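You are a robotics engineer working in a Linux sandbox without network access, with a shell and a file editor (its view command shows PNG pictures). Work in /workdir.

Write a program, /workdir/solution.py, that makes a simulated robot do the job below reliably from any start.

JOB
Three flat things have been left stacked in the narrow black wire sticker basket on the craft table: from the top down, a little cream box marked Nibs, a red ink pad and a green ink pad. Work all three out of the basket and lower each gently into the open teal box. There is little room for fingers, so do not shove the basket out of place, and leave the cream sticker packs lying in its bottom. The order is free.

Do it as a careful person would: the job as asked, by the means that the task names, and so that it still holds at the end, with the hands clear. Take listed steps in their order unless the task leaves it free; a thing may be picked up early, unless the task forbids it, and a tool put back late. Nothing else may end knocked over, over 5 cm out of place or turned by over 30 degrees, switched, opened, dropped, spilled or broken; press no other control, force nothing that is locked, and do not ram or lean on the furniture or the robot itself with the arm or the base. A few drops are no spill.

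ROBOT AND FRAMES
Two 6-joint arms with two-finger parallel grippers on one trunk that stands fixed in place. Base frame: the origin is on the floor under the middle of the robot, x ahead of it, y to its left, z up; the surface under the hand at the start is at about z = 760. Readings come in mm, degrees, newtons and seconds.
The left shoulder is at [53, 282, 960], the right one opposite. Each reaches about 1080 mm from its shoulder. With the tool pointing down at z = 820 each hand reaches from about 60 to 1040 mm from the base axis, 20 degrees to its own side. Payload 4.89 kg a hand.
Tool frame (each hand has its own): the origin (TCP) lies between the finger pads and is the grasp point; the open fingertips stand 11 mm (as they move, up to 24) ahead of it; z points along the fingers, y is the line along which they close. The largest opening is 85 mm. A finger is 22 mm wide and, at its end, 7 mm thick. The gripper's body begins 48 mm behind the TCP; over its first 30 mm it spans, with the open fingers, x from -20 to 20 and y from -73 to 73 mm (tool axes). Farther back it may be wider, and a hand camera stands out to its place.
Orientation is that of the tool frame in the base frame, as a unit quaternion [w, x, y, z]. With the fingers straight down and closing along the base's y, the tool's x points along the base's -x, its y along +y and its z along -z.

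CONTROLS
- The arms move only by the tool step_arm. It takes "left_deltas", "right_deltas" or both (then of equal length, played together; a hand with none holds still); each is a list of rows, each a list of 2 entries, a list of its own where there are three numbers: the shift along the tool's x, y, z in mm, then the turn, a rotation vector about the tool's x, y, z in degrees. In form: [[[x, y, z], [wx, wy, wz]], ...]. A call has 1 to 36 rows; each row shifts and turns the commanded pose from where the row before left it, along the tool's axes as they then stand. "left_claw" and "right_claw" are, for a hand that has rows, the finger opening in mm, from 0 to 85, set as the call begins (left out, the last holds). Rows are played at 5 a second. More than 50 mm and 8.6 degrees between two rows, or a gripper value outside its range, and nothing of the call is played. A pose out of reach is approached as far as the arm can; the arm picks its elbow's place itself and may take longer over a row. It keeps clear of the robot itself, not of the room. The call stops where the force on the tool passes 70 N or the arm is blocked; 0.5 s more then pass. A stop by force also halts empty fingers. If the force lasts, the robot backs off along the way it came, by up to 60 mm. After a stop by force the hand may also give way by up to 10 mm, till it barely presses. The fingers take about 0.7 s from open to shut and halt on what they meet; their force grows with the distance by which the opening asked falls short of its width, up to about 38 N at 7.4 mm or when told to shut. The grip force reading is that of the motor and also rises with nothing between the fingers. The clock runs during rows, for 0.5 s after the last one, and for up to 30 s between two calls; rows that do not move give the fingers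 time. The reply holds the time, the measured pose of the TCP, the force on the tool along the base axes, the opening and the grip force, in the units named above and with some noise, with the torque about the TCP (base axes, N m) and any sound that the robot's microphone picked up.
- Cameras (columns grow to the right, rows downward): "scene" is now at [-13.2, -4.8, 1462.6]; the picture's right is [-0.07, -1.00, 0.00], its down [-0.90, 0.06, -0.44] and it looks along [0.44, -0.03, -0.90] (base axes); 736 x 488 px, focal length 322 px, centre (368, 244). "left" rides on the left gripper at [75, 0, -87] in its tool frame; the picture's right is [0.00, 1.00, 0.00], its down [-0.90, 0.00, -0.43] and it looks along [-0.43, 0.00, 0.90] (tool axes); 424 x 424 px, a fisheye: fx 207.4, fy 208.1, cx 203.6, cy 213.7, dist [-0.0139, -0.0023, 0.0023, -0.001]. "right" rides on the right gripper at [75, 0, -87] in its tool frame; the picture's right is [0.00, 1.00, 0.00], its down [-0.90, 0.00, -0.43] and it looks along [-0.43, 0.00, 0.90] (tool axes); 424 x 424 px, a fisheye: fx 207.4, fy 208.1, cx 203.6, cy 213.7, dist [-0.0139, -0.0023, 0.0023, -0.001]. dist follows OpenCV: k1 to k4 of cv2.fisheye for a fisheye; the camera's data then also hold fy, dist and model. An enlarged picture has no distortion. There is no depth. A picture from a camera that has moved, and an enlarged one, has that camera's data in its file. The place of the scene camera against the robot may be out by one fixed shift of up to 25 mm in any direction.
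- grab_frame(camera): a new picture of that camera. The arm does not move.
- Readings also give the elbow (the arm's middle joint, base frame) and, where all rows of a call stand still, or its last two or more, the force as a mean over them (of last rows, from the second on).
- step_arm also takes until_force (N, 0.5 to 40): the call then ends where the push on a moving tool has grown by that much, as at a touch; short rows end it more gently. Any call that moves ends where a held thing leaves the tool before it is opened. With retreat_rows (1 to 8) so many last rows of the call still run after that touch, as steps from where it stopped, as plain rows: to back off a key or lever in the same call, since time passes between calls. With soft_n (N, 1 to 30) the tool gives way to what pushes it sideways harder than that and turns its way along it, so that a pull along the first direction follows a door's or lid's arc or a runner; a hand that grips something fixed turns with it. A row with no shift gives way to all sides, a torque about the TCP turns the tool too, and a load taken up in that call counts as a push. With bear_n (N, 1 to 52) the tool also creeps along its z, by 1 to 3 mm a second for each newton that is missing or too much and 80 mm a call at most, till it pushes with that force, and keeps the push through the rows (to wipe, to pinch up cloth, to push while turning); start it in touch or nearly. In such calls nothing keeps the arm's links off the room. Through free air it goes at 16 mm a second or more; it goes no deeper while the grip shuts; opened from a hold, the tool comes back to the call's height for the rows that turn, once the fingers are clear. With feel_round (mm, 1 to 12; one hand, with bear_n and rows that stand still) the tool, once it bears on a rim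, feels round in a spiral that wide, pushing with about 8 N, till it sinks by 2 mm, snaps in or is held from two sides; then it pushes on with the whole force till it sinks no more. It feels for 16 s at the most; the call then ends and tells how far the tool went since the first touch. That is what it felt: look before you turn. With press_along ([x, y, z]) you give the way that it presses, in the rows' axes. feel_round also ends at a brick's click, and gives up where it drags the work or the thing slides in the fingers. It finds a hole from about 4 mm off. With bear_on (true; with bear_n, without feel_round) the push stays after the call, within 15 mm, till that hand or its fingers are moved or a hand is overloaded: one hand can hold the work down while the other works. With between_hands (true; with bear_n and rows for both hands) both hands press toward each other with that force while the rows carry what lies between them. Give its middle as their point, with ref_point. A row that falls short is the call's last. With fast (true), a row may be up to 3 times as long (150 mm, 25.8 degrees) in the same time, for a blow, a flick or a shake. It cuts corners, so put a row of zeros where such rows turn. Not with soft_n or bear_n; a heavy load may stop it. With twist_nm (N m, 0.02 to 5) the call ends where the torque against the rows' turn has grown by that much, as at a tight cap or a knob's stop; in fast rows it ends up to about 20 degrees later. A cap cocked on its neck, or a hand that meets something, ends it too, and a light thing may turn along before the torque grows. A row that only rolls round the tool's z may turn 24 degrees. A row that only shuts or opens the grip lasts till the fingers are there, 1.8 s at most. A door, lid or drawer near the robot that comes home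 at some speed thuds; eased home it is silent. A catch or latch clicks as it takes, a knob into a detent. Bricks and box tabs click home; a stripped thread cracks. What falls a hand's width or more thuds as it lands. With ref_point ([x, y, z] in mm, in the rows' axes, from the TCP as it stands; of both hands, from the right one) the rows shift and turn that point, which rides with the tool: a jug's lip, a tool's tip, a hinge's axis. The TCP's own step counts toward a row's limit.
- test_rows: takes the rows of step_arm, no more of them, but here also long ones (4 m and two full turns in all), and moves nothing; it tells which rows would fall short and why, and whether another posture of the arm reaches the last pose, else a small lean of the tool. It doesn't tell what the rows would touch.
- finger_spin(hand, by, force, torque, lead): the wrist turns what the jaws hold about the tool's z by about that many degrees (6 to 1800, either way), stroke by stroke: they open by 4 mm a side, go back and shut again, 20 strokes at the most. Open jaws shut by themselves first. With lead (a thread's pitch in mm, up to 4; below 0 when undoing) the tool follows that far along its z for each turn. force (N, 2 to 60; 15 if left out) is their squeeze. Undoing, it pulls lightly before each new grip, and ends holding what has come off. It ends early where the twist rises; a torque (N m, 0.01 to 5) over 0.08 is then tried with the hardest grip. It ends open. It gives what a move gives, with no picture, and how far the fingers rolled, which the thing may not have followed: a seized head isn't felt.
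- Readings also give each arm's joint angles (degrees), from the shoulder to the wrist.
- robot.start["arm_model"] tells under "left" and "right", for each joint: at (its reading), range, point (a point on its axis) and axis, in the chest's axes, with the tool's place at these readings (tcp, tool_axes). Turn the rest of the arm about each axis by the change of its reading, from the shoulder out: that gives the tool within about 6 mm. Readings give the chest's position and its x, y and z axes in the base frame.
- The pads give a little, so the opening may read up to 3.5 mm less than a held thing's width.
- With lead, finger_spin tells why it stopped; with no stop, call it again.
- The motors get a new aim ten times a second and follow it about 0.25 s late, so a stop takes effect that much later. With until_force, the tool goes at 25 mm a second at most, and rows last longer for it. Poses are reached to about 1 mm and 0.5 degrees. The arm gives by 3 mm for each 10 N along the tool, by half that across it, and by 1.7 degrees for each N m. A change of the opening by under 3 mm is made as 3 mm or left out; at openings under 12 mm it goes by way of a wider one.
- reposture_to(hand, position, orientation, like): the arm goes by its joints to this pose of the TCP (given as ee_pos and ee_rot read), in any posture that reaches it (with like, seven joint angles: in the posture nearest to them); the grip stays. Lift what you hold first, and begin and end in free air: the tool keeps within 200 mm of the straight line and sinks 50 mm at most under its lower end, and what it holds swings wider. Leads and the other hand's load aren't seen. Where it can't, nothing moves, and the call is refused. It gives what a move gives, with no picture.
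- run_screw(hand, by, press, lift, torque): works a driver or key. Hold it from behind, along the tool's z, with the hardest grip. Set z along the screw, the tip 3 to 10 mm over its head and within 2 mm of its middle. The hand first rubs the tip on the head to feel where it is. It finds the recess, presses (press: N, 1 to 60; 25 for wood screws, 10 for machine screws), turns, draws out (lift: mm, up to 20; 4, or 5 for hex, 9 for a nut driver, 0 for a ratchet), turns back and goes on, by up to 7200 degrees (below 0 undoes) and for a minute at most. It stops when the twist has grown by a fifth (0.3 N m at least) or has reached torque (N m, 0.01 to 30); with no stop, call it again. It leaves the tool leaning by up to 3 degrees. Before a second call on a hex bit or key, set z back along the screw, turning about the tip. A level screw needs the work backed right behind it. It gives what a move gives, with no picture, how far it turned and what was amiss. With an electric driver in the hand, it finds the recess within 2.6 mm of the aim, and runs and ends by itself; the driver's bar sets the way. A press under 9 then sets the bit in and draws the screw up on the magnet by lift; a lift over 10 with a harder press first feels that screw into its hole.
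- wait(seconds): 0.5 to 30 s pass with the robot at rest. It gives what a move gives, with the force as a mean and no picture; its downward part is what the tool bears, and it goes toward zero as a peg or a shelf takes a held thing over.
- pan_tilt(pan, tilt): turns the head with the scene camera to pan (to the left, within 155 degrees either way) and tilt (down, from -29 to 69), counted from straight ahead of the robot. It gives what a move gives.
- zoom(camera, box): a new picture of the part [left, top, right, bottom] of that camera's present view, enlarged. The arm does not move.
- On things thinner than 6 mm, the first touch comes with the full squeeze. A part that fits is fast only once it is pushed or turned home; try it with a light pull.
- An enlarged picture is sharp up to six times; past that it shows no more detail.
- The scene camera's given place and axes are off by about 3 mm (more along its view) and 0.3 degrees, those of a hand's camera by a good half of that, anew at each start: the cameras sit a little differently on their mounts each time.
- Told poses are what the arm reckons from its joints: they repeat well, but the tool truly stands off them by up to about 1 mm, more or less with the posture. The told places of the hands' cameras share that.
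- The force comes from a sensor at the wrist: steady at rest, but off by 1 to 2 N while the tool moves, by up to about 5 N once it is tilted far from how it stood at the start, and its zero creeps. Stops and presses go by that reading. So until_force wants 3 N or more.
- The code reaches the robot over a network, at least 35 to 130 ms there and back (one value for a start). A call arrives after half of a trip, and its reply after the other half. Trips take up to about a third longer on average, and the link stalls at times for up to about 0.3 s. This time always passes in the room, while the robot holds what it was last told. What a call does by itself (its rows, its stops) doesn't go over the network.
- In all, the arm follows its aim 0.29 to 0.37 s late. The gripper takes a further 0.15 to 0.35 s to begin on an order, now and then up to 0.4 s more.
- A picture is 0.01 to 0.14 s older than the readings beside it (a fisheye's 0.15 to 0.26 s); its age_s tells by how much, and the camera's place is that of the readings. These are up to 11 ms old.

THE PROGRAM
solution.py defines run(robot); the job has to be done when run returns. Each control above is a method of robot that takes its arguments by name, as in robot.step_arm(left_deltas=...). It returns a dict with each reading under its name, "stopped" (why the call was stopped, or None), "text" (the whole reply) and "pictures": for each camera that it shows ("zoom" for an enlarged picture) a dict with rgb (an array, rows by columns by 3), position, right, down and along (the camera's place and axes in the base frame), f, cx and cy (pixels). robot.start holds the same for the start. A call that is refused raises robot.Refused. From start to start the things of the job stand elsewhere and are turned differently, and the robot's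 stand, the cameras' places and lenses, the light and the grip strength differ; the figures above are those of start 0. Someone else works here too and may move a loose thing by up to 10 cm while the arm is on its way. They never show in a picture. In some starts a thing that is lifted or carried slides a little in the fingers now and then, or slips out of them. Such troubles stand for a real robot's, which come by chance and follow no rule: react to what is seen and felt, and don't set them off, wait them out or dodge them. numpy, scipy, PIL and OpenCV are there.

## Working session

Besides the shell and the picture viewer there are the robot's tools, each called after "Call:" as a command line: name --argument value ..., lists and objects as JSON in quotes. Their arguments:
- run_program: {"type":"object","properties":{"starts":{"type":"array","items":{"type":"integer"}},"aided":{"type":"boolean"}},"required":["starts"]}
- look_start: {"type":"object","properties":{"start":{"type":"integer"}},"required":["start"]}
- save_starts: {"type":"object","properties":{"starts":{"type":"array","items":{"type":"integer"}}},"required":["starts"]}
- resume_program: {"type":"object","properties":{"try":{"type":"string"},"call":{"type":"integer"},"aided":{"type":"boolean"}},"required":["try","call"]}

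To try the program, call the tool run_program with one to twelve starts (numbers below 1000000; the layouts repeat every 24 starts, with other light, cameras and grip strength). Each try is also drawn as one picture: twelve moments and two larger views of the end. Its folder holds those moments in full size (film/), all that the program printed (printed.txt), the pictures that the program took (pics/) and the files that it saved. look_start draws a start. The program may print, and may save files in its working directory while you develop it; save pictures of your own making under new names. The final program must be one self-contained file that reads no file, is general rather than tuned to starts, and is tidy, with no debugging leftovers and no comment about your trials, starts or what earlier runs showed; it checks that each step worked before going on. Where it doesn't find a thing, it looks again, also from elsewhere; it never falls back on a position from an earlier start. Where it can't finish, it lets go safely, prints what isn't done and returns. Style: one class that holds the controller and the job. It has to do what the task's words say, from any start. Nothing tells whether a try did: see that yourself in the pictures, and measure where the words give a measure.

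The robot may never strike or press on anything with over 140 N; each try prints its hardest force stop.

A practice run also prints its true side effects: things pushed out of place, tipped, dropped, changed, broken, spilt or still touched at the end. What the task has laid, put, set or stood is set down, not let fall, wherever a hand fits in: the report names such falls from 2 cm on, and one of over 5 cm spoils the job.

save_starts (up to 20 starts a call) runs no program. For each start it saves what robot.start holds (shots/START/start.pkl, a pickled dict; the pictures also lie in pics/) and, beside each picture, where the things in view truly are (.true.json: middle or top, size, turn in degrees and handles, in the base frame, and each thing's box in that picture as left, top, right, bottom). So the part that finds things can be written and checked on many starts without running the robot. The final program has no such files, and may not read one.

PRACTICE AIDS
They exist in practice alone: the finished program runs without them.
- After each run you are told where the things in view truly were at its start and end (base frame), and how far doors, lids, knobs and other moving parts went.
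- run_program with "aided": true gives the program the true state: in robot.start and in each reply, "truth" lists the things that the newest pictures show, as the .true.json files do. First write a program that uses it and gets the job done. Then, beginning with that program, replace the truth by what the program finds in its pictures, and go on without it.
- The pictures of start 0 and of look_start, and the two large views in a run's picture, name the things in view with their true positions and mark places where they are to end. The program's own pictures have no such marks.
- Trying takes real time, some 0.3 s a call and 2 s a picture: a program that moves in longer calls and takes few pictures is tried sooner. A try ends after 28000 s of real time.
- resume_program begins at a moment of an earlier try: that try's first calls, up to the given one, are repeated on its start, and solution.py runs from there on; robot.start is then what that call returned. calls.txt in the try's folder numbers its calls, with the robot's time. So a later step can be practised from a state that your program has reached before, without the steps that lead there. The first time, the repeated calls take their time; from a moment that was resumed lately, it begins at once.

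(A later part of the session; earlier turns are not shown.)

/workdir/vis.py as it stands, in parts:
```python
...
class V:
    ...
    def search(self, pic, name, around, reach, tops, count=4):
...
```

Call:
run_program --starts '[0,2,3,4,5,6,7,8,9,10,11,25]' --aided true

```text
start 0: the program ran to its end; ended at 31 s after 27 calls; force stops 0; side effects: none; picture: runs/013_start0/film.png
truly, at the start (base frame, mm): tin of nibs middle [370.0, 180.0, 830.0], turned 90.0 degrees; open gift box middle [449.0, -156.0, 800.0], turned 177.0 degrees; red ink pad middle [370.0, 180.0, 814.0], turned -180.0 degrees; green ink pad middle [370.0, 180.0, 799.0], turned -180.0 degrees; corner rounder lever middle [404.0, -354.0, 1082.0], turned to -0.0 degrees (shut 0.0, open 82.0); sage notebook middle [610.0, 171.0, 864.0], turned 128.0 degrees; sage notebook middle [620.0, 179.0, 864.0], turned 128.0 degrees; sage notebook middle [600.0, 164.0, 864.0], turned 128.0 degrees; corner rounder ram middle [422.0, -400.0, 987.0], slid to -0.0 (shut 0.0, open 70.0); box of push pins middle [510.0, 210.0, 787.0], turned 95.0 degrees; wire easel middle [611.0, 172.0, 825.0], turned 128.0 degrees; thick notebook middle [655.0, 15.0, 877.0], turned 100.0 degrees; corner rounder die middle [422.0, -400.0, 872.0], slid to -0.0 (shut 0.0, open 34.0); wire basket middle [375.0, 175.0, 795.0], turned 90.0 degrees; sticker pack middle [375.0, 175.0, 785.0], turned 90.0 degrees; memo pad middle [750.0, -340.0, 764.0], turned 86.0 degrees
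truly, at the end (base frame, mm): tin of nibs middle [370.0, 180.0, 830.0], turned 90.0 degrees; open gift box middle [449.0, -156.0, 800.0], turned 177.0 degrees; red ink pad middle [370.0, 180.0, 814.0], turned -180.0 degrees; green ink pad middle [370.0, 180.0, 799.0], turned -180.0 degrees; corner rounder lever middle [404.0, -354.0, 1082.0], turned to -0.0 degrees (shut 0.0, open 82.0); wire basket middle [375.0, 175.0, 795.0], turned 90.0 degrees; sticker pack middle [375.0, 175.0, 785.0], turned 90.0 degrees; sage notebook middle [600.0, 164.0, 864.0], turned 128.0 degrees; sticker pack middle [375.0, 175.0, 771.0], turned 88.0 degrees; sage notebook middle [610.0, 171.0, 864.0], turned 128.0 degrees; sage notebook middle [620.0, 179.0, 864.0], turned 128.0 degrees; eyelet setter lever middle [394.0, -584.0, 1068.0], turned to -0.0 degrees (shut 0.0, open 82.0); box of push pins middle [510.0, 210.0, 787.0], turned 95.0 degrees; corner rounder ram middle [422.0, -400.0, 987.0], slid to -0.0 (shut 0.0, open 70.0); thick notebook middle [655.0, 15.0, 877.0], turned 100.0 degrees; wire easel middle [611.0, 172.0, 825.0], turned 128.0 degrees
truly, parts that move: corner rounder lever turns from 0 (shut) to 82 (open) degrees: -0 at the start, -0 to -0 on the way, -0 at the end; corner rounder ram slides from 0 (shut) to 70 (open) mm: -0 at the start, -0 to -0 on the way, -0 at the end; corner rounder die slides from 0 (shut) to 34 (open) mm: -0 at the start, -0 to -0 on the way, -0 at the end; eyelet setter lever turns from 0 (shut) to 82 (open) degrees: -0 at the start, -0 to -0 on the way, -0 at the end; eyelet setter ram slides from 0 (shut) to 70 (open) mm: -0 at the start, -0 to -0 on the way, -0 at the end
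Stopping: the wire basket is not to be seen
Not in the teal box: Nibs box, red ink pad, green ink pad
t 30.5

start 2: the program ran to its end; ended at 110 s after 82 calls; force stops 0; side effects: none; picture: runs/013_start2/film.png
truly, at the start (base frame, mm): tin of nibs middle [370.0, 180.0, 830.0], turned 90.0 degrees; open gift box middle [459.0, -132.0, 800.0], turned 170.0 degrees; red ink pad middle [370.0, 180.0, 814.0], turned -180.0 degrees; green ink pad middle [370.0, 180.0, 799.0], turned -180.0 degrees; thick notebook middle [655.0, 15.0, 877.0], turned 100.0 degrees; corner rounder lever middle [404.0, -354.0, 1082.0], turned to -0.0 degrees (shut 0.0, open 82.0); corner rounder ram middle [422.0, -400.0, 987.0], slid to -0.0 (shut 0.0, open 70.0); sage notebook middle [620.0, 179.0, 864.0], turned 128.0 degrees; sage notebook middle [600.0, 164.0, 864.0], turned 128.0 degrees; sage notebook middle [610.0, 171.0, 864.0], turned 128.0 degrees; corner rounder die middle [423.0, -400.0, 872.0], slid to -0.0 (shut 0.0, open 34.0); box of push pins middle [510.0, 210.0, 787.0], turned 95.0 degrees; wire easel middle [610.0, 172.0, 825.0], turned 128.0 degrees; corner rounder middle [419.0, -400.0, 869.0], turned 90.0 degrees; wire basket middle [375.0, 175.0, 795.0], turned 90.0 degrees; sticker pack middle [375.0, 175.0, 785.0], turned 90.0 degrees
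truly, at the end (base frame, mm): tin of nibs middle [459.0, -131.0, 772.0], turned 80.0 degrees; open gift box middle [459.0, -132.0, 800.0], turned 170.0 degrees; red ink pad middle [460.0, -132.0, 787.0], turned 170.0 degrees; green ink pad middle [460.0, -133.0, 802.0], turned 170.0 degrees; corner rounder lever middle [404.0, -354.0, 1082.0], turned to -0.0 degrees (shut 0.0, open 82.0); corner rounder ram middle [422.0, -400.0, 987.0], slid to -0.0 (shut 0.0, open 70.0); thick notebook middle [655.0, 15.0, 877.0], turned 100.0 degrees; corner rounder die middle [423.0, -400.0, 872.0], slid to -0.0 (shut 0.0, open 34.0); corner rounder middle [419.0, -400.0, 869.0], turned 90.0 degrees; eyelet setter lever middle [395.0, -584.0, 1068.0], turned to -0.0 degrees (shut 0.0, open 82.0); sage notebook middle [600.0, 164.0, 864.0], turned 128.0 degrees; sage notebook middle [610.0, 171.0, 864.0], turned 128.0 degrees; sage notebook middle [620.0, 179.0, 864.0], turned 128.0 degrees; wire basket middle [375.0, 175.0, 795.0], turned 90.0 degrees; sticker pack middle [375.0, 176.0, 785.0], turned 90.0 degrees; eyelet setter ram middle [412.0, -630.0, 987.0], slid to -0.0 (shut 0.0, open 70.0)
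truly, parts that move: corner rounder lever turns from 0 (shut) to 82 (open) degrees: -0 at the start, -0 to -0 on the way, -0 at the end; corner rounder ram slides from 0 (shut) to 70 (open) mm: -0 at the start, -0 to -0 on the way, -0 at the end; corner rounder die slides from 0 (shut) to 34 (open) mm: -0 at the start, -0 to -0 on the way, -0 at the end; eyelet setter lever turns from 0 (shut) to 82 (open) degrees: -0 at the start, -0 to -0 on the way, -0 at the end; eyelet setter ram slides from 0 (shut) to 70 (open) mm: -0 at the start, -0 to -0 on the way, -0 at the end
All three things lie in the teal box.
t 109.7 | t slide3@872 | r | g slide5@870

start 3: the program ran to its end; ended at 131 s after 99 calls; force stops 0; side effects: none; picture: runs/013_start3/film.png
truly, at the start (base frame, mm): tin of nibs middle [320.0, 130.0, 830.0], turned 90.0 degrees; open gift box middle [412.0, -163.0, 800.0], turned 90.0 degrees; red ink pad middle [320.0, 130.0, 814.0], turned -180.0 degrees; green ink pad middle [320.0, 130.0, 799.0], turned -180.0 degrees; sage notebook middle [570.0, 129.0, 864.0], turned 128.0 degrees; sage notebook middle [560.0, 121.0, 864.0], turned 128.0 degrees; sage notebook middle [550.0, 114.0, 864.0], turned 128.0 degrees; box of push pins middle [460.0, 160.0, 787.0], turned 95.0 degrees; memo pad middle [700.0, -390.0, 764.0], turned 86.0 degrees; wire easel middle [560.0, 122.0, 825.0], turned 128.0 degrees; thick notebook middle [605.0, -35.0, 877.0], turned 100.0 degrees; corner rounder lever middle [354.0, -404.0, 1082.0], turned to -0.0 degrees (shut 0.0, open 82.0); corner rounder ram middle [372.0, -450.0, 987.0], slid to -0.0 (shut 0.0, open 70.0); memo pad middle [710.0, -500.0, 764.0], turned 89.0 degrees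; wire basket middle [325.0, 125.0, 795.0], turned 90.0 degrees; sticker pack middle [325.0, 125.0, 785.0], turned 90.0 degrees
truly, at the end (base frame, mm): tin of nibs middle [414.0, -163.0, 772.0], turned 90.0 degrees; open gift box middle [412.0, -163.0, 800.0], turned 90.0 degrees; red ink pad middle [414.0, -164.0, 787.0], turned -179.0 degrees; green ink pad middle [413.0, -163.0, 802.0], turned -180.0 degrees; corner rounder lever middle [354.0, -404.0, 1082.0], turned to -0.0 degrees (shut 0.0, open 82.0); thick notebook middle [605.0, -35.0, 877.0], turned 100.0 degrees; corner rounder ram middle [372.0, -450.0, 987.0], slid to -0.0 (shut 0.0, open 70.0); corner rounder die middle [373.0, -450.0, 872.0], slid to -0.0 (shut 0.0, open 34.0); sage notebook middle [550.0, 114.0, 864.0], turned 128.0 degrees; corner rounder middle [369.0, -450.0, 869.0], turned 90.0 degrees; sage notebook middle [560.0, 121.0, 864.0], turned 128.0 degrees; sage notebook middle [570.0, 129.0, 864.0], turned 128.0 degrees; wire basket middle [325.0, 125.0, 795.0], turned 90.0 degrees; sticker pack middle [325.0, 126.0, 785.0], turned 90.0 degrees; sticker pack middle [325.0, 126.0, 771.0], turned 88.0 degrees; wire easel middle [560.0, 122.0, 825.0], turned 128.0 degrees
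truly, parts that move: corner rounder lever turns from 0 (shut) to 82 (open) degrees: -0 at the start, -0 to -0 on the way, -0 at the end; corner rounder ram slides from 0 (shut) to 70 (open) mm: -0 at the start, -0 to -0 on the way, -0 at the end; corner rounder die slides from 0 (shut) to 34 (open) mm: -0 at the start, -0 to -0 on the way, -0 at the end; eyelet setter lever turns from 0 (shut) to 82 (open) degrees: -0 at the start, -0 to -0 on the way, -0 at the end
green ink pad: the thing slipped; looking again
All three things lie in the teal box.
t 131.0 | t | r slide8@872 | g LEFT@[338.  75. 872.]o9.2 | g

start 4: the program ran to its end; ended at 108 s after 82 calls; force stops 0; side effects: none; picture: runs/013_start4/film.png
truly, at the start (base frame, mm): tin of nibs middle [370.0, 80.0, 830.0], turned 90.0 degrees; open gift box middle [393.0, -173.0, 800.0], turned -68.0 degrees; red ink pad middle [370.0, 80.0, 814.0], turned -180.0 degrees; green ink pad middle [370.0, 80.0, 799.0], turned -180.0 degrees; corner rounder lever middle [404.0, -454.0, 1082.0], turned to -0.0 degrees (shut 0.0, open 82.0); corner rounder ram middle [422.0, -500.0, 987.0], slid to -0.0 (shut 0.0, open 70.0); sage notebook middle [620.0, 79.0, 864.0], turned 128.0 degrees; sage notebook middle [610.0, 71.0, 864.0], turned 128.0 degrees; sage notebook middle [600.0, 64.0, 864.0], turned 128.0 degrees; thick notebook middle [655.0, -85.0, 877.0], turned 100.0 degrees; corner rounder die middle [423.0, -500.0, 872.0], slid to -0.0 (shut 0.0, open 34.0); corner rounder middle [419.0, -500.0, 869.0], turned 90.0 degrees; memo pad middle [750.0, -440.0, 764.0], turned 86.0 degrees; box of push pins middle [510.0, 110.0, 787.0], turned 95.0 degrees; wire easel middle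 [610.0, 72.0, 825.0], turned 128.0 degrees; wooden gift tag middle [620.0, -580.0, 762.0], turned 90.0 degrees
truly, at the end (base frame, mm): tin of nibs middle [392.0, -173.0, 772.0], turned 112.0 degrees; open gift box middle [393.0, -173.0, 800.0], turned -68.0 degrees; red ink pad middle [393.0, -171.0, 787.0], turned -159.0 degrees; green ink pad middle [393.0, -171.0, 802.0], turned -159.0 degrees; corner rounder lever middle [404.0, -454.0, 1082.0], turned to -0.0 degrees (shut 0.0, open 82.0); thick notebook middle [655.0, -85.0, 877.0], turned 100.0 degrees; corner rounder ram middle [422.0, -500.0, 987.0], slid to -0.0 (shut 0.0, open 70.0); wire basket middle [375.0, 75.0, 795.0], turned 90.0 degrees; sticker pack middle [375.0, 76.0, 785.0], turned 90.0 degrees; sticker pack middle [375.0, 76.0, 771.0], turned 87.0 degrees; sage notebook middle [600.0, 64.0, 864.0], turned 128.0 degrees; sage notebook middle [610.0, 71.0, 864.0], turned 128.0 degrees; corner rounder die middle [423.0, -500.0, 872.0], slid to -0.0 (shut 0.0, open 34.0); sage notebook middle [620.0, 79.0, 864.0], turned 128.0 degrees; box of push pins middle [510.0, 110.0, 787.0], turned 95.0 degrees; corner rounder middle [419.0, -500.0, 869.0], turned 90.0 degrees
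truly, parts that move: corner rounder lever turns from 0 (shut) to 82 (open) degrees: -0 at the start, -0 to -0 on the way, -0 at the end; corner rounder ram slides from 0 (shut) to 70 (open) mm: -0 at the start, -0 to -0 on the way, -0 at the end; corner rounder die slides from 0 (shut) to 34 (open) mm: -0 at the start, -0 to -0 on the way, -0 at the end; eyelet setter lever turns from 0 (shut) to 82 (open) degrees: -0 at the start, -0 to -0 on the way, -0 at the end
All three things lie in the teal box.
t 108.1 | t | r | g

start 5: the program ran to its end; ended at 100 s after 82 calls; force stops 0; side effects: none; picture: runs/013_start5/film.png
truly, at the start (base frame, mm): tin of nibs middle [320.0, 130.0, 830.0], turned 90.0 degrees; open gift box middle [350.0, -90.0, 800.0], turned 30.0 degrees; red ink pad middle [320.0, 130.0, 814.0], turned -180.0 degrees; green ink pad middle [320.0, 130.0, 799.0], turned -180.0 degrees; thick notebook middle [605.0, -35.0, 877.0], turned 100.0 degrees; corner rounder lever middle [354.0, -404.0, 1082.0], turned to -0.0 degrees (shut 0.0, open 82.0); sage notebook middle [570.0, 129.0, 864.0], turned 128.0 degrees; sage notebook middle [560.0, 121.0, 864.0], turned 128.0 degrees; corner rounder ram middle [372.0, -450.0, 987.0], slid to -0.0 (shut 0.0, open 70.0); sage notebook middle [550.0, 114.0, 864.0], turned 128.0 degrees; corner rounder die middle [372.0, -450.0, 872.0], slid to -0.0 (shut 0.0, open 34.0); box of push pins middle [460.0, 160.0, 787.0], turned 95.0 degrees; wire easel middle [561.0, 122.0, 825.0], turned 128.0 degrees; memo pad middle [700.0, -390.0, 764.0], turned 86.0 degrees; corner rounder middle [369.0, -450.0, 869.0], turned 90.0 degrees
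truly, at the end (base frame, mm): tin of nibs middle [350.0, -92.0, 772.0], turned 120.0 degrees; open gift box middle [350.0, -91.0, 800.0], turned 30.0 degrees; red ink pad middle [351.0, -91.0, 787.0], turned -150.0 degrees; green ink pad middle [351.0, -93.0, 802.0], turned -150.0 degrees; thick notebook middle [605.0, -35.0, 877.0], turned 100.0 degrees; wire basket middle [325.0, 125.0, 795.0], turned 90.0 degrees; sticker pack middle [325.0, 125.0, 785.0], turned 90.0 degrees; corner rounder lever middle [354.0, -404.0, 1082.0], turned to -0.0 degrees (shut 0.0, open 82.0); sage notebook middle [550.0, 114.0, 864.0], turned 128.0 degrees; sticker pack middle [325.0, 125.0, 771.0], turned 88.0 degrees; sage notebook middle [560.0, 121.0, 864.0], turned 128.0 degrees; sage notebook middle [570.0, 129.0, 864.0], turned 128.0 degrees; box of push pins middle [460.0, 160.0, 787.0], turned 95.0 degrees; corner rounder ram middle [372.0, -450.0, 987.0], slid to -0.0 (shut 0.0, open 70.0); wire easel middle [561.0, 122.0, 825.0], turned 128.0 degrees; corner rounder die middle [372.0, -450.0, 872.0], slid to -0.0 (shut 0.0, open 34.0)
truly, parts that move: corner rounder lever turns from 0 (shut) to 82 (open) degrees: -0 at the start, -0 to -0 on the way, -0 at the end; corner rounder ram slides from 0 (shut) to 70 (open) mm: -0 at the start, -0 to -0 on the way, -0 at the end; corner rounder die slides from 0 (shut) to 34 (open) mm: -0 at the start, -0 to -0 on the way, -0 at the end; eyelet setter lever turns from 0 (shut) to 82 (open) degrees: -0 at the start, -0 to -0 on the way, -0 at the end
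All three things lie in the teal box.
t 100.1 | t | r | g

start 6: the program ran to its end; ended at 109 s after 82 calls; force stops 0; side effects: none; picture: runs/013_start6/film.png
truly, at the start (base frame, mm): tin of nibs middle [320.0, 130.0, 830.0], turned 90.0 degrees; open gift box middle [452.0, -147.0, 800.0], turned 16.0 degrees; red ink pad middle [320.0, 130.0, 814.0], turned -180.0 degrees; green ink pad middle [320.0, 130.0, 799.0], turned -180.0 degrees; thick notebook middle [605.0, -35.0, 877.0], turned 100.0 degrees; corner rounder lever middle [354.0, -404.0, 1082.0], turned to -0.0 degrees (shut 0.0, open 82.0); sage notebook middle [570.0, 129.0, 864.0], turned 128.0 degrees; sage notebook middle [560.0, 121.0, 864.0], turned 128.0 degrees; sage notebook middle [550.0, 114.0, 864.0], turned 128.0 degrees; corner rounder ram middle [372.0, -450.0, 987.0], slid to -0.0 (shut 0.0, open 70.0); box of push pins middle [460.0, 160.0, 787.0], turned 95.0 degrees; memo pad middle [700.0, -390.0, 764.0], turned 86.0 degrees; corner rounder die middle [372.0, -450.0, 872.0], slid to -0.0 (shut 0.0, open 34.0); wire easel middle [561.0, 122.0, 825.0], turned 128.0 degrees; corner rounder middle [369.0, -450.0, 869.0], turned 90.0 degrees; wire basket middle [325.0, 125.0, 795.0], turned 90.0 degrees
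truly, at the end (base frame, mm): tin of nibs middle [451.0, -148.0, 772.0], turned 106.0 degrees; open gift box middle [452.0, -148.0, 800.0], turned 16.0 degrees; red ink pad middle [453.0, -148.0, 787.0], turned -164.0 degrees; green ink pad middle [454.0, -149.0, 802.0], turned -164.0 degrees; thick notebook middle [605.0, -35.0, 877.0], turned 100.0 degrees; corner rounder lever middle [354.0, -404.0, 1082.0], turned to -0.0 degrees (shut 0.0, open 82.0); corner rounder ram middle [372.0, -450.0, 987.0], slid to -0.0 (shut 0.0, open 70.0); sage notebook middle [550.0, 114.0, 864.0], turned 128.0 degrees; sage notebook middle [560.0, 121.0, 864.0], turned 128.0 degrees; sage notebook middle [570.0, 129.0, 864.0], turned 128.0 degrees; corner rounder die middle [372.0, -450.0, 872.0], slid to -0.0 (shut 0.0, open 34.0); wire easel middle [561.0, 122.0, 825.0], turned 128.0 degrees; corner rounder middle [369.0, -450.0, 869.0], turned 90.0 degrees; wire basket middle [325.0, 125.0, 795.0], turned 90.0 degrees; sticker pack middle [325.0, 126.0, 785.0], turned 90.0 degrees; box of push pins middle [460.0, 160.0, 787.0], turned 95.0 degrees
truly, parts that move: corner rounder lever turns from 0 (shut) to 82 (open) degrees: -0 at the start, -0 to -0 on the way, -0 at the end; corner rounder ram slides from 0 (shut) to 70 (open) mm: -0 at the start, -0 to -0 on the way, -0 at the end; corner rounder die slides from 0 (shut) to 34 (open) mm: -0 at the start, -0 to -0 on the way, -0 at the end
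All three things lie in the teal box.
t 108.7 | t | r | g

start 7: the program ran to its end; ended at 127 s after 96 calls; force stops 0; side effects: none; picture: runs/013_start7/film.png
truly, at the start (base frame, mm): tin of nibs middle [320.0, 130.0, 830.0], turned 90.0 degrees; open gift box middle [422.0, -175.0, 800.0], turned -145.0 degrees; red ink pad middle [320.0, 130.0, 814.0], turned -180.0 degrees; green ink pad middle [320.0, 130.0, 799.0], turned -180.0 degrees; corner rounder lever middle [354.0, -404.0, 1082.0], turned to -0.0 degrees (shut 0.0, open 82.0); sage notebook middle [570.0, 129.0, 864.0], turned 128.0 degrees; sage notebook middle [560.0, 121.0, 864.0], turned 128.0 degrees; sage notebook middle [550.0, 114.0, 864.0], turned 128.0 degrees; corner rounder ram middle [372.0, -450.0, 987.0], slid to -0.0 (shut 0.0, open 70.0); box of push pins middle [460.0, 160.0, 787.0], turned 95.0 degrees; wire easel middle [561.0, 122.0, 825.0], turned 128.0 degrees; thick notebook middle [605.0, -35.0, 877.0], turned 100.0 degrees; wire basket middle [325.0, 125.0, 795.0], turned 90.0 degrees; sticker pack middle [325.0, 125.0, 785.0], turned 90.0 degrees; corner rounder die middle [372.0, -450.0, 872.0], slid to -0.0 (shut 0.0, open 34.0); sticker pack middle [325.0, 125.0, 771.0], turned 88.0 degrees
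truly, at the end (base frame, mm): tin of nibs middle [420.0, -172.0, 772.0], turned 125.0 degrees; open gift box middle [422.0, -175.0, 800.0], turned -145.0 degrees; red ink pad middle [427.0, -182.0, 787.0], turned -145.0 degrees; green ink pad middle [425.0, -182.0, 802.0], turned -145.0 degrees; corner rounder lever middle [354.0, -404.0, 1082.0], turned to -0.0 degrees (shut 0.0, open 82.0); thick notebook middle [605.0, -35.0, 877.0], turned 100.0 degrees; corner rounder ram middle [372.0, -450.0, 987.0], slid to -0.0 (shut 0.0, open 70.0); corner rounder die middle [372.0, -450.0, 872.0], slid to -0.0 (shut 0.0, open 34.0); corner rounder middle [369.0, -450.0, 869.0], turned 90.0 degrees; sage notebook middle [550.0, 114.0, 864.0], turned 128.0 degrees; sage notebook middle [560.0, 121.0, 864.0], turned 128.0 degrees; sage notebook middle [570.0, 129.0, 864.0], turned 128.0 degrees; wire basket middle [325.0, 125.0, 795.0], turned 90.0 degrees; sticker pack middle [325.0, 125.0, 785.0], turned 90.0 degrees; eyelet setter lever middle [344.0, -634.0, 1068.0], turned to -0.0 degrees (shut 0.0, open 82.0); sticker pack middle [325.0, 125.0, 771.0], turned 87.0 degrees
truly, parts that move: corner rounder lever turns from 0 (shut) to 82 (open) degrees: -0 at the start, -0 to -0 on the way, -0 at the end; corner rounder ram slides from 0 (shut) to 70 (open) mm: -0 at the start, -0 to -0 on the way, -0 at the end; corner rounder die slides from 0 (shut) to 34 (open) mm: -0 at the start, -0 to -0 on the way, -0 at the end; eyelet setter lever turns from 0 (shut) to 82 (open) degrees: -0 at the start, -0 to -0 on the way, -0 at the end
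All three things lie in the teal box.
t 127.0 | t | r | g

start 8: the program ran to its end; ended at 131 s after 99 calls; force stops 0; side effects: none; picture: runs/013_start8/film.png
truly, at the start (base frame, mm): tin of nibs middle [320.0, 130.0, 830.0], turned 90.0 degrees; open gift box middle [437.0, -229.0, 800.0], turned -119.0 degrees; red ink pad middle [320.0, 130.0, 814.0], turned -180.0 degrees; green ink pad middle [320.0, 130.0, 799.0], turned -180.0 degrees; sage notebook middle [570.0, 129.0, 864.0], turned 128.0 degrees; sage notebook middle [560.0, 121.0, 864.0], turned 128.0 degrees; sage notebook middle [550.0, 114.0, 864.0], turned 128.0 degrees; corner rounder lever middle [354.0, -404.0, 1082.0], turned to -0.0 degrees (shut 0.0, open 82.0); corner rounder ram middle [372.0, -450.0, 987.0], slid to -0.0 (shut 0.0, open 70.0); wire easel middle [560.0, 122.0, 825.0], turned 128.0 degrees; box of push pins middle [460.0, 160.0, 787.0], turned 95.0 degrees; thick notebook middle [605.0, -35.0, 877.0], turned 100.0 degrees; corner rounder die middle [373.0, -450.0, 872.0], slid to -0.0 (shut 0.0, open 34.0); memo pad middle [700.0, -390.0, 764.0], turned 86.0 degrees; corner rounder middle [369.0, -450.0, 869.0], turned 90.0 degrees; memo pad middle [710.0, -500.0, 764.0], turned 89.0 degrees
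truly, at the end (base frame, mm): open gift box middle [437.0, -229.0, 800.0], turned -119.0 degrees; red ink pad middle [440.0, -231.0, 787.0], turned 152.0 degrees; green ink pad middle [434.0, -238.0, 802.0], turned 152.0 degrees; corner rounder lever middle [354.0, -404.0, 1082.0], turned to -0.0 degrees (shut 0.0, open 82.0); corner rounder ram middle [372.0, -450.0, 987.0], slid to -0.0 (shut 0.0, open 70.0); corner rounder die middle [373.0, -450.0, 872.0], slid to -0.0 (shut 0.0, open 34.0); corner rounder middle [369.0, -450.0, 869.0], turned 90.0 degrees; thick notebook middle [605.0, -35.0, 877.0], turned 100.0 degrees; memo pad middle [700.0, -390.0, 764.0], turned 86.0 degrees; eyelet setter lever middle [345.0, -634.0, 1068.0], turned to -0.0 degrees (shut 0.0, open 82.0); sage notebook middle [550.0, 114.0, 864.0], turned 128.0 degrees; wooden gift tag middle [570.0, -530.0, 762.0], turned 90.0 degrees; sage notebook middle [560.0, 121.0, 864.0], turned 128.0 degrees; sage notebook middle [570.0, 129.0, 864.0], turned 128.0 degrees; sticker pack middle [325.0, 123.0, 785.0], turned 91.0 degrees; eyelet setter ram middle [362.0, -680.0, 987.0], slid to -0.0 (shut 0.0, open 70.0)
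truly, parts that move: corner rounder lever turns from 0 (shut) to 82 (open) degrees: -0 at the start, -0 to -0 on the way, -0 at the end; corner rounder ram slides from 0 (shut) to 70 (open) mm: -0 at the start, -0 to -0 on the way, -0 at the end; corner rounder die slides from 0 (shut) to 34 (open) mm: -0 at the start, -0 to -0 on the way, -0 at the end; eyelet setter lever turns from 0 (shut) to 82 (open) degrees: -0 at the start, -0 to -0 on the way, -0 at the end; eyelet setter ram slides from 0 (shut) to 70 (open) mm: -0 at the start, -0 to -0 on the way, -0 at the end
All three things lie in the teal box.
t 130.8 | t | r | g

start 9: the program ran to its end; ended at 115 s after 82 calls; force stops 0; side effects: none; picture: runs/013_start9/film.png
truly, at the start (base frame, mm): tin of nibs middle [320.0, 130.0, 830.0], turned 90.0 degrees; open gift box middle [403.0, -189.0, 800.0], turned -138.0 degrees; red ink pad middle [320.0, 130.0, 814.0], turned -180.0 degrees; green ink pad middle [320.0, 130.0, 799.0], turned -180.0 degrees; thick notebook middle [605.0, -35.0, 877.0], turned 100.0 degrees; corner rounder lever middle [354.0, -404.0, 1082.0], turned to -0.0 degrees (shut 0.0, open 82.0); sage notebook middle [570.0, 129.0, 864.0], turned 128.0 degrees; sage notebook middle [560.0, 121.0, 864.0], turned 128.0 degrees; sage notebook middle [550.0, 114.0, 864.0], turned 128.0 degrees; corner rounder ram middle [372.0, -450.0, 987.0], slid to -0.0 (shut 0.0, open 70.0); box of push pins middle [460.0, 160.0, 787.0], turned 95.0 degrees; wire easel middle [561.0, 122.0, 825.0], turned 128.0 degrees; corner rounder die middle [372.0, -450.0, 872.0], slid to -0.0 (shut 0.0, open 34.0); wire basket middle [325.0, 125.0, 795.0], turned 90.0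 degrees; sticker pack middle [325.0, 125.0, 785.0], turned 90.0 degrees; sticker pack middle [325.0, 125.0, 771.0], turned 88.0 degrees
truly, at the end (base frame, mm): tin of nibs middle [401.0, -185.0, 772.0], turned 132.0 degrees; open gift box middle [403.0, -189.0, 800.0], turned -138.0 degrees; red ink pad middle [403.0, -186.0, 787.0], turned -138.0 degrees; green ink pad middle [402.0, -186.0, 802.0], turned -138.0 degrees; corner rounder lever middle [354.0, -404.0, 1082.0], turned to -0.0 degrees (shut 0.0, open 82.0); corner rounder ram middle [372.0, -450.0, 987.0], slid to -0.0 (shut 0.0, open 70.0); thick notebook middle [605.0, -35.0, 877.0], turned 100.0 degrees; corner rounder die middle [372.0, -450.0, 872.0], slid to -0.0 (shut 0.0, open 34.0); corner rounder middle [369.0, -450.0, 869.0], turned 90.0 degrees; sage notebook middle [550.0, 114.0, 864.0], turned 128.0 degrees; sage notebook middle [560.0, 121.0, 864.0], turned 128.0 degrees; sage notebook middle [570.0, 129.0, 864.0], turned 128.0 degrees; wire basket middle [325.0, 126.0, 795.0], turned 90.0 degrees; sticker pack middle [326.0, 127.0, 785.0], turned 90.0 degrees; eyelet setter lever middle [344.0, -634.0, 1068.0], turned to -0.0 degrees (shut 0.0, open 82.0); sticker pack middle [325.0, 127.0, 771.0], turned 88.0 degrees
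truly, parts that move: corner rounder lever turns from 0 (shut) to 82 (open) degrees: -0 at the start, -0 to -0 on the way, -0 at the end; corner rounder ram slides from 0 (shut) to 70 (open) mm: -0 at the start, -0 to -0 on the way, -0 at the end; corner rounder die slides from 0 (shut) to 34 (open) mm: -0 at the start, -0 to -0 on the way, -0 at the end; eyelet setter lever turns from 0 (shut) to 82 (open) degrees: -0 at the start, -0 to -0 on the way, -0 at the end
All three things lie in the teal box.
t 114.8 | t | r | g

start 10: the program ran to its end; ended at 108 s after 82 calls; force stops 0; side effects: none; picture: runs/013_start10/film.png
truly, at the start (base frame, mm): tin of nibs middle [320.0, 130.0, 830.0], turned 90.0 degrees; open gift box middle [402.0, -86.0, 800.0], turned 21.0 degrees; red ink pad middle [320.0, 130.0, 814.0], turned -180.0 degrees; green ink pad middle [320.0, 130.0, 799.0], turned -180.0 degrees; thick notebook middle [605.0, -35.0, 877.0], turned 100.0 degrees; corner rounder lever middle [354.0, -404.0, 1082.0], turned to -0.0 degrees (shut 0.0, open 82.0); sage notebook middle [550.0, 114.0, 864.0], turned 128.0 degrees; sage notebook middle [560.0, 121.0, 864.0], turned 128.0 degrees; sage notebook middle [570.0, 129.0, 864.0], turned 128.0 degrees; corner rounder ram middle [372.0, -450.0, 987.0], slid to -0.0 (shut 0.0, open 70.0); box of push pins middle [460.0, 160.0, 787.0], turned 95.0 degrees; wire easel middle [561.0, 122.0, 825.0], turned 128.0 degrees; corner rounder die middle [372.0, -450.0, 872.0], slid to -0.0 (shut 0.0, open 34.0); memo pad middle [700.0, -390.0, 764.0], turned 86.0 degrees; corner rounder middle [369.0, -450.0, 869.0], turned 90.0 degrees; wire basket middle [325.0, 125.0, 795.0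], turned 90.0 degrees
truly, at the end (base frame, mm): tin of nibs middle [402.0, -85.0, 772.0], turned 111.0 degrees; open gift box middle [402.0, -86.0, 800.0], turned 21.0 degrees; red ink pad middle [403.0, -84.0, 787.0], turned -159.0 degrees; green ink pad middle [402.0, -85.0, 802.0], turned -159.0 degrees; thick notebook middle [605.0, -35.0, 877.0], turned 100.0 degrees; sage notebook middle [550.0, 114.0, 864.0], turned 128.0 degrees; sage notebook middle [560.0, 121.0, 864.0], turned 128.0 degrees; sage notebook middle [570.0, 129.0, 864.0], turned 128.0 degrees; wire basket middle [325.0, 125.0, 795.0], turned 90.0 degrees; sticker pack middle [325.0, 124.0, 785.0], turned 90.0 degrees; sticker pack middle [325.0, 124.0, 771.0], turned 88.0 degrees; corner rounder lever middle [354.0, -404.0, 1082.0], turned to -0.0 degrees (shut 0.0, open 82.0); box of push pins middle [460.0, 160.0, 787.0], turned 95.0 degrees; wire easel middle [561.0, 122.0, 825.0], turned 128.0 degrees; corner rounder ram middle [372.0, -450.0, 987.0], slid to -0.0 (shut 0.0, open 70.0); corner rounder die middle [372.0, -450.0, 872.0], slid to -0.0 (shut 0.0, open 34.0)
truly, parts that move: corner rounder lever turns from 0 (shut) to 82 (open) degrees: -0 at the start, -0 to -0 on the way, -0 at the end; corner rounder ram slides from 0 (shut) to 70 (open) mm: -0 at the start, -0 to -0 on the way, -0 at the end; corner rounder die slides from 0 (shut) to 34 (open) mm: -0 at the start, -0 to -0 on the way, -0 at the end; eyelet setter lever turns from 0 (shut) to 82 (open) degrees: -0 at the start, -0 to -0 on the way, -0 at the end
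All three things lie in the teal box.
t 108.3 | t | r | g

start 11: the program ran to its end; ended at 129 s after 121 calls; force stops 0; side effects: none; picture: runs/013_start11/film.png
truly, at the start (base frame, mm): tin of nibs middle [370.0, 130.0, 830.0], turned 90.0 degrees; open gift box middle [410.0, -109.0, 800.0], turned -98.0 degrees; red ink pad middle [370.0, 130.0, 814.0], turned -180.0 degrees; green ink pad middle [370.0, 130.0, 799.0], turned -180.0 degrees; sage notebook middle [620.0, 129.0, 864.0], turned 128.0 degrees; sage notebook middle [610.0, 121.0, 864.0], turned 128.0 degrees; sage notebook middle [600.0, 114.0, 864.0], turned 128.0 degrees; corner rounder lever middle [404.0, -404.0, 1082.0], turned to -0.0 degrees (shut 0.0, open 82.0); box of push pins middle [510.0, 160.0, 787.0], turned 95.0 degrees; wire easel middle [611.0, 122.0, 825.0], turned 128.0 degrees; thick notebook middle [655.0, -35.0, 877.0], turned 100.0 degrees; corner rounder ram middle [422.0, -450.0, 987.0], slid to -0.0 (shut 0.0, open 70.0); wire basket middle [375.0, 125.0, 795.0], turned 90.0 degrees; sticker pack middle [375.0, 125.0, 785.0], turned 90.0 degrees; corner rounder die middle [422.0, -450.0, 872.0], slid to -0.0 (shut 0.0, open 34.0); sticker pack middle [375.0, 125.0, 771.0], turned 88.0 degrees
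truly, at the end (base frame, mm): tin of nibs middle [411.0, -109.0, 772.0], turned 82.0 degrees; open gift box middle [410.0, -109.0, 800.0], turned -98.0 degrees; red ink pad middle [386.0, 77.0, 825.0], turned -179.0 degrees; green ink pad middle [371.0, 142.0, 799.0], turned -178.0 degrees; wire basket middle [375.0, 122.0, 795.0], turned 90.0 degrees; sticker pack middle [376.0, 129.0, 785.0], turned 92.0 degrees; sticker pack middle [376.0, 127.0, 771.0], turned 88.0 degrees; box of push pins middle [510.0, 160.0, 787.0], turned 95.0 degrees; sage notebook middle [600.0, 114.0, 864.0], turned 128.0 degrees; sage notebook middle [610.0, 121.0, 864.0], turned 128.0 degrees; sage notebook middle [620.0, 129.0, 864.0], turned 128.0 degrees; corner rounder lever middle [404.0, -404.0, 1082.0], turned to -0.0 degrees (shut 0.0, open 82.0); wire easel middle [611.0, 122.0, 825.0], turned 128.0 degrees; corner rounder ram middle [422.0, -450.0, 987.0], slid to -0.0 (shut 0.0, open 70.0); thick notebook middle [655.0, -35.0, 877.0], turned 100.0 degrees; eyelet setter lever middle [394.0, -634.0, 1068.0], turned to -0.0 degrees (shut 0.0, open 82.0)
truly, parts that move: corner rounder lever turns from 0 (shut) to 82 (open) degrees: -0 at the start, -0 to -0 on the way, -0 at the end; corner rounder ram slides from 0 (shut) to 70 (open) mm: -0 at the start, -0 to -0 on the way, -0 at the end; corner rounder die slides from 0 (shut) to 34 (open) mm: -0 at the start, -0 to -0 on the way, -0 at the end; eyelet setter lever turns from 0 (shut) to 82 (open) degrees: -0 at the start, -0 to -0 on the way, -0 at the end; eyelet setter ram slides from 0 (shut) to 70 (open) mm: -0 at the start, -0 to -0 on the way, -0 at the end
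red ink pad: the thing slipped; looking again
green ink pad: there is no room for the fingers; looking again
green ink pad: there is no room for the fingers; looking again
green ink pad: there is no room for the fingers; looking again
green ink pad: there is no room for the fingers; looking again
green ink pad: there is no room for the fingers; looking again
green ink pad: there is no room for the fingers; looking again
green ink pad: there is no room for the fingers; looking again
green ink pad: there is no room for the fingers; looking again
Not in the teal box: red ink pad, green ink pad
t 129.4 | t | r LEFT@[400. -52. 871.]o18.0

start 25: the program ran to its end; ended at 108 s after 85 calls; force stops 0; side effects: none; picture: runs/013_start25/film.png
truly, at the start (base frame, mm): tin of nibs middle [370.0, 130.0, 830.0], turned 90.0 degrees; open gift box middle [422.0, -86.0, 800.0], turned -94.0 degrees; red ink pad middle [370.0, 130.0, 814.0], turned -180.0 degrees; green ink pad middle [370.0, 130.0, 799.0], turned -180.0 degrees; corner rounder lever middle [404.0, -404.0, 1082.0], turned to -0.0 degrees (shut 0.0, open 82.0); sage notebook middle [620.0, 129.0, 864.0], turned 128.0 degrees; sage notebook middle [610.0, 121.0, 864.0], turned 128.0 degrees; sage notebook middle [600.0, 114.0, 864.0], turned 128.0 degrees; thick notebook middle [655.0, -35.0, 877.0], turned 100.0 degrees; box of push pins middle [510.0, 160.0, 787.0], turned 95.0 degrees; corner rounder ram middle [422.0, -450.0, 987.0], slid to -0.0 (shut 0.0, open 70.0); wire easel middle [611.0, 122.0, 825.0], turned 128.0 degrees; wire basket middle [375.0, 125.0, 795.0], turned 90.0 degrees; sticker pack middle [375.0, 125.0, 785.0], turned 90.0 degrees; sticker pack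 middle [375.0, 125.0, 771.0], turned 88.0 degrees; corner rounder die middle [422.0, -450.0, 872.0], slid to -0.0 (shut 0.0, open 34.0)
truly, at the end (base frame, mm): tin of nibs middle [422.0, -87.0, 772.0], turned 86.0 degrees; open gift box middle [422.0, -86.0, 800.0], turned -94.0 degrees; red ink pad middle [423.0, -87.0, 787.0], turned 176.0 degrees; green ink pad middle [423.0, -88.0, 802.0], turned 177.0 degrees; thick notebook middle [655.0, -35.0, 877.0], turned 100.0 degrees; corner rounder lever middle [404.0, -404.0, 1082.0], turned to -0.0 degrees (shut 0.0, open 82.0); sage notebook middle [600.0, 114.0, 864.0], turned 128.0 degrees; wire basket middle [375.0, 125.0, 795.0], turned 90.0 degrees; sticker pack middle [375.0, 124.0, 785.0], turned 90.0 degrees; sage notebook middle [610.0, 121.0, 864.0], turned 128.0 degrees; sticker pack middle [375.0, 124.0, 771.0], turned 88.0 degrees; sage notebook middle [620.0, 129.0, 864.0], turned 128.0 degrees; box of push pins middle [510.0, 160.0, 787.0], turned 95.0 degrees; corner rounder ram middle [422.0, -450.0, 987.0], slid to -0.0 (shut 0.0, open 70.0); eyelet setter lever middle [394.0, -634.0, 1068.0], turned to -0.0 degrees (shut 0.0, open 82.0); wire easel middle [611.0, 122.0, 825.0], turned 128.0 degrees
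truly, parts that move: corner rounder lever turns from 0 (shut) to 82 (open) degrees: -0 at the start, -0 to -0 on the way, -0 at the end; corner rounder ram slides from 0 (shut) to 70 (open) mm: -0 at the start, -0 to -0 on the way, -0 at the end; corner rounder die slides from 0 (shut) to 34 (open) mm: -0 at the start, -0 to -0 on the way, -0 at the end; eyelet setter lever turns from 0 (shut) to 82 (open) degrees: -0 at the start, -0 to -0 on the way, -0 at the end; eyelet setter ram slides from 0 (shut) to 70 (open) mm: -0 at the start, -0 to -0 on the way, -0 at the end
All three things lie in the teal box.
t 108.4 | t | r | g
```

```bash
cd /workdir; cat > L.sh <<'E'
#!/bin/bash
sed -e "s/step_arm //; s/left_//g; s/'//g; s/ \[[0-9.]*s\]//; s/stopped in row/row/; s/(left hand)://" runs/$1/lines.txt | cut -c1-190
E
chmod +x L.sh; ./L.sh 013_start0 | grep -E "detect"; echo; ./L.sh 013_start7 | grep -E "teal" | head -30; echo;  ./L.sh 013_start11 | grep -B3 -A3 "left the\|held thing"; ./L.sh 013_start3 | grep -B3 -A12 "left the\|held thing"
python - <<'E'
import pickle,cv2,numpy as np
P=pickle.load(open('runs/013_start11/pics.pkl','rb')); Q=pickle.load(open('runs/013_start7/pics.pkl','rb')); Z=pickle.load(open('runs/013_start0/pics.pkl','rb'))
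ims=[P[i]['pic']['rgb'] for i in (14,15,16,19)]+[Q[i]['pic']['rgb'] for i in (14,15)]+[Z[i]['pic']['rgb'][:424,:424] for i in (2,3)]
cv2.imwrite('/tmp/m.png',np.vstack([np.hstack(ims[:4]),np.hstack(ims[4:])])[...,::-1])
E
```

```text
   detect teal box = B[ 453.9 -162.5  800. ] y85.5 t0
   detect teal box = B[ 446.9 -157.4  800. ] y86.8 t0
   detect wire basket = B[377.4 165.6 794.5] y0.6 t0
   detect wire basket = None
   detect wire basket = None
   detect wire basket = B[372.7 170.  794.5] y-0.2 t0
   detect wire basket = None
   detect wire basket = None
   detect wire basket = B[379.7 166.4 794.5] y-0.0 t0
   detect wire basket = None
   detect wire basket = B[375.4 164.1 794.5] y0.4 t0
   detect wire basket = None
   detect wire basket = B[378.4 163.2 794.5] y0.0 t0
   detect wire basket = None

   detect teal box = B[ 434.3 -162.3  800. ] y37.3 t0
   detect teal box = B[ 421.1 -177.   800. ] y37.7 t0
   fit teal box = (0.41 B[ 422.9 -169.5  800. ] y35.3 t0)
   detect teal box = B[ 422.9 -169.5  800. ] y35.3 t0
   update teal box = True
   fit teal box = (0.42 B[ 423.  -169.5  800. ] y35.4 t0)
   detect teal box = B[ 423.  -169.5  800. ] y35.4 t0
   update teal box = True
   fit teal box = (0.48 B[ 427.3 -176.7  800. ] y35.2 t0)
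   detect teal box = B[ 427.2 -176.7  800. ] y35.2 t0
   update teal box = True
   fit teal box = (0.42 B[ 430.  -179.5  800. ] y35.3 t0)
   detect teal box = B[ 430.  -179.6  800. ] y35.2 t0
   update teal box = True
   fit teal box = (0.48 B[ 427.5 -177.2  800. ] y35.2 t0)
   detect teal box = B[ 427.4 -177.2  800. ] y35.2 t0
   update teal box = True
   fit teal box = (0.41 B[ 423.1 -170.9  800. ] y35.3 t0)
   detect teal box = B[ 428.8 -179.   800. ] y35.2 t0
   update teal box = True
   fit teal box = (0.48 B[ 427.4 -177.4  800. ] y35.2 t0)
   detect teal box = B[ 427.4 -177.3  800. ] y35.2 t0
   update teal box = True
```

View /tmp/m.png

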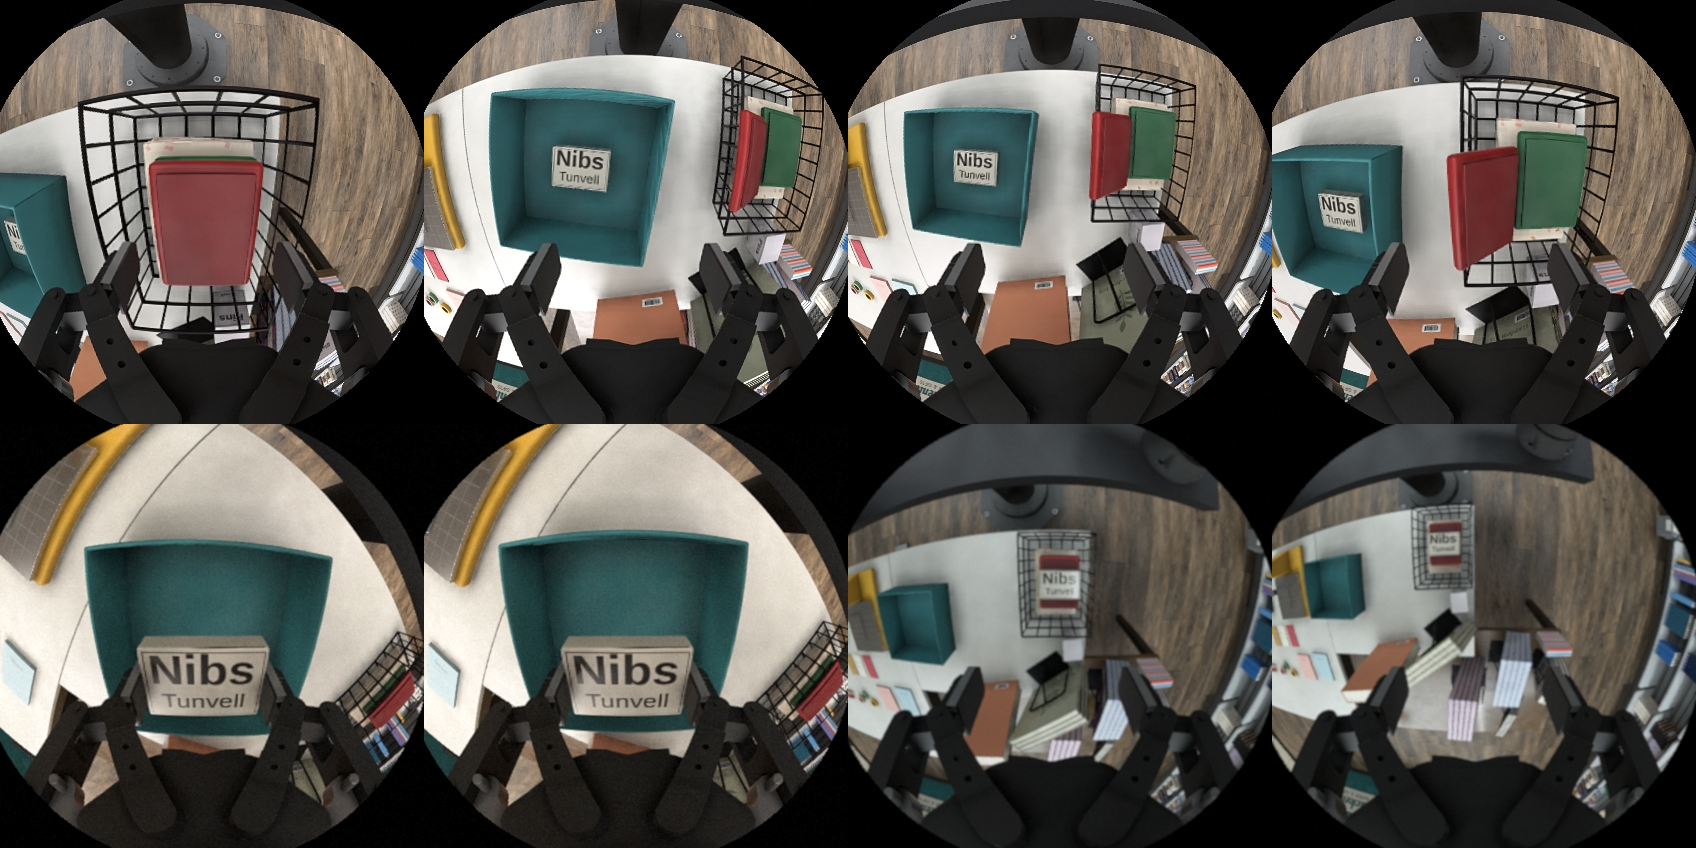

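```bash
cd /workdir; ./L.sh 013_start11 | grep -A3 "pick (red"; ./L.sh 013_start3 | grep -m1 -B1 -A9 "pick (green" | cut -c1-150; python - <<'E'
import glob,re
for f in sorted(glob.glob('runs/00[3-6]_*/lines.txt'))+sorted(glob.glob('runs/010_*/lines.txt')):
    L=[l for l in open(f) if not l.startswith('   pic')]
    n=0
    for i,l in enumerate(L):
        if l.startswith('claw 0'): n+=1; g=l; k=0
        if l.startswith('go left') and n:
            k+=1
            if 'held' in l or 'left the' in l: print(f[5:16],'grasp',n,'move',k,re.search(r'\[.*?\]',g).group(0),re.sub(r'F \[.*?\]','',l[8:130]).replace('stopped in','').strip())
E
```

```text
   pick (red ink pad) = ([369.64 129.79 821.02] -0.06 72.0 82.0 5.0)
  69.8 {deltas: 9} -> [400.0, -52.2, 871.3] F[-0.6, 0.4, 0.0] o18.0 g1.5 row 8  the held t 
  71.3 wait {seconds: 1} -> [400.0, -52.1, 871.3] F[-0.6, 0.1, 0.0] o0.0 g23.7  
  72.5 {deltas: 2} -> [400.0, -51.9, 929.9] F[-0.1, 0.0, -0.1] o0.0 g23.8  
  96.8 {deltas: 3, claw: 0.0} -> [320.4, 131.3, 807.4] F[-0.2, 0.5, 2.7] o72.0 g33.4   rel[-0.4 -0.3 -8.4] tilt0
   pick (green ink pad) = ([320.76 131.38 807.21] 0.4 72.0 79.0 1.5)
  98.6 {deltas: 10} -> [338.1, 75.2, 871.9] F[-0.4, -0.1, -0.6] o9.2 g2.1 row 5  the held t 
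 100.1 wait {seconds: 1} -> [338.0, 75.2, 871.9] F[-0.4, -0.1, -0.2] o0.0 g27.3  
 101.3 {deltas: 2} -> [337.7, 75.2, 929.5] F[-0.4, 0.2, 0.1] o0.0 g27.5  
 102.9 {deltas: 1, claw: 85.0} -> [368.0, 75.3, 929.7] F[-0.3, 0.6, -0.3] o85.3 g0.0  
   pic 20
   detect green ink pad = B[321.5 132.8 796.7] y-0.6 t0
 104.3 {deltas: 2, claw: 85.0} -> [320.8, 133.0, 900.5] F[-0.4, 0.4, -0.2] o85.3 g0.0  
   pic 21
   fit green ink pad = (0.83 B[321.3 133.8 795.2] y-0.5 t0)
004_start1/ grasp 2 move 2 [370.2, 129.6, 827.6] [422. -86. 882.] -> [402.6, -2.2, 881.4]  o 16.3  row 6 (left hand): the held thing left the to
004_start11 grasp 1 move 3 [370.0, 129.8, 842.5] [ 410. -109.  770.] -> [410.3, -109.5, 820.6]  o 58.8  row 7 (left hand): the held thing left t
004_start3/ grasp 2 move 2 [319.4, 130.1, 826.8] [ 412. -163.  882.] -> [358.6, 5.5, 882.4]  o 27.5  row 6 (left hand): the held thing left th
004_start3/ grasp 3 move 1 [319.6, 130.8, 812.9] [320. 130. 882.] -> [319.6, 130.0, 868.1]  o 42.4  row 5 (left hand): the held thing left the
```

```bash
cd /workdir; for r in runs/010_* runs/006_* runs/005_*; do echo "$r: $(head -c 420 $r/printed.txt | tr '\n' '/' | cut -c1-330)"; done; for r in runs/010_* runs/005_*; do python - $r <<'E'
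import sys,re
L=[l for l in open(sys.argv[1]+'/lines.txt')] if __import__('os').path.exists(sys.argv[1]+'/lines.txt') else []
n=0
for l in L:
    if l.startswith('claw 0'): n+=1
    if 'held thing' in l: print(sys.argv[1][5:],n,re.sub(r'F \[.*?\]','',l[:125]).strip())
E
done
```

```text
runs/010_start0: .|.| slide@5 [ 0.1 -0.1  5.5] t1|.|.|.|.|.|.|.|.|.|.|./
runs/010_start1: liftloss|.| slide@5 [ 0.7 -0.5  6.1] t1|.| slide@4 [ 0.1 -0.3  5.8] t0| slide@3 [-0.1  0.8  5.4] t0|.| slide@0 [0.6 0.1 4.3] t0 slide@2 [0.3 0.3 3.7] t1|.|.|.|.| slide@5 [-0.6  0.7  6.3] t0|.|./
runs/010_start11: .| slide@3 [-0.2 -0.9  6.1] t0|.|.|.|.|.| slide@0 [0.9 0.2 5. ] t0|.|.|.|.|.|./
runs/010_start28: .|.|.|.|.|.| slide@3 [-0.1 -0.2  1.8] t0| slide@4 [-0.4  0.1  6.3] t0| slide@4 [0.6 0.5 7.9] t0| slide@5 [ 0.3 -0.3  3.3] t0| slide@5 [0.1 0.4 2.5] t0| slide@1 [0.  0.2 3.1] t0|.|./
runs/010_start3: .|.|.| slide@0 [ 0.8 -0.2  4.5] t0|.|.| slide@5 [0.2 0.3 3.3] t1|.|.|.|.|.| slide@3 [ 0.1 -0.1  6.2] t0|./
runs/010_start31: .|.| slide@1 [-0.7  0.3  5.5] t1 slide@2 [-0.4 -0.4  2.7] t0|.|.|.|.|.|.|.|.| slide@3 [0.1 0.3 5.4] t0|.|./
runs/006_start0: 
runs/006_start1: 
runs/006_start11: 
runs/006_start3: 
runs/005_start0: 
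runs/005_start1: 
runs/005_start11: 
runs/005_start3: 
005_start0 2 REL lift t=40.8 tcp=[371. 180. 846.] [  0.9 -12.6  31.5] yaw -179.0 tilt 0 o=0.0 28.1 stopped in row 1 (left hand): the he
005_start11 3 REL lift t=73.4 tcp=[370. 131. 846.] [ 0.9  1.4 46.9] yaw -179.0 tilt 0 o=61.2 0.0 stopped in row 1 (left hand): the held
```

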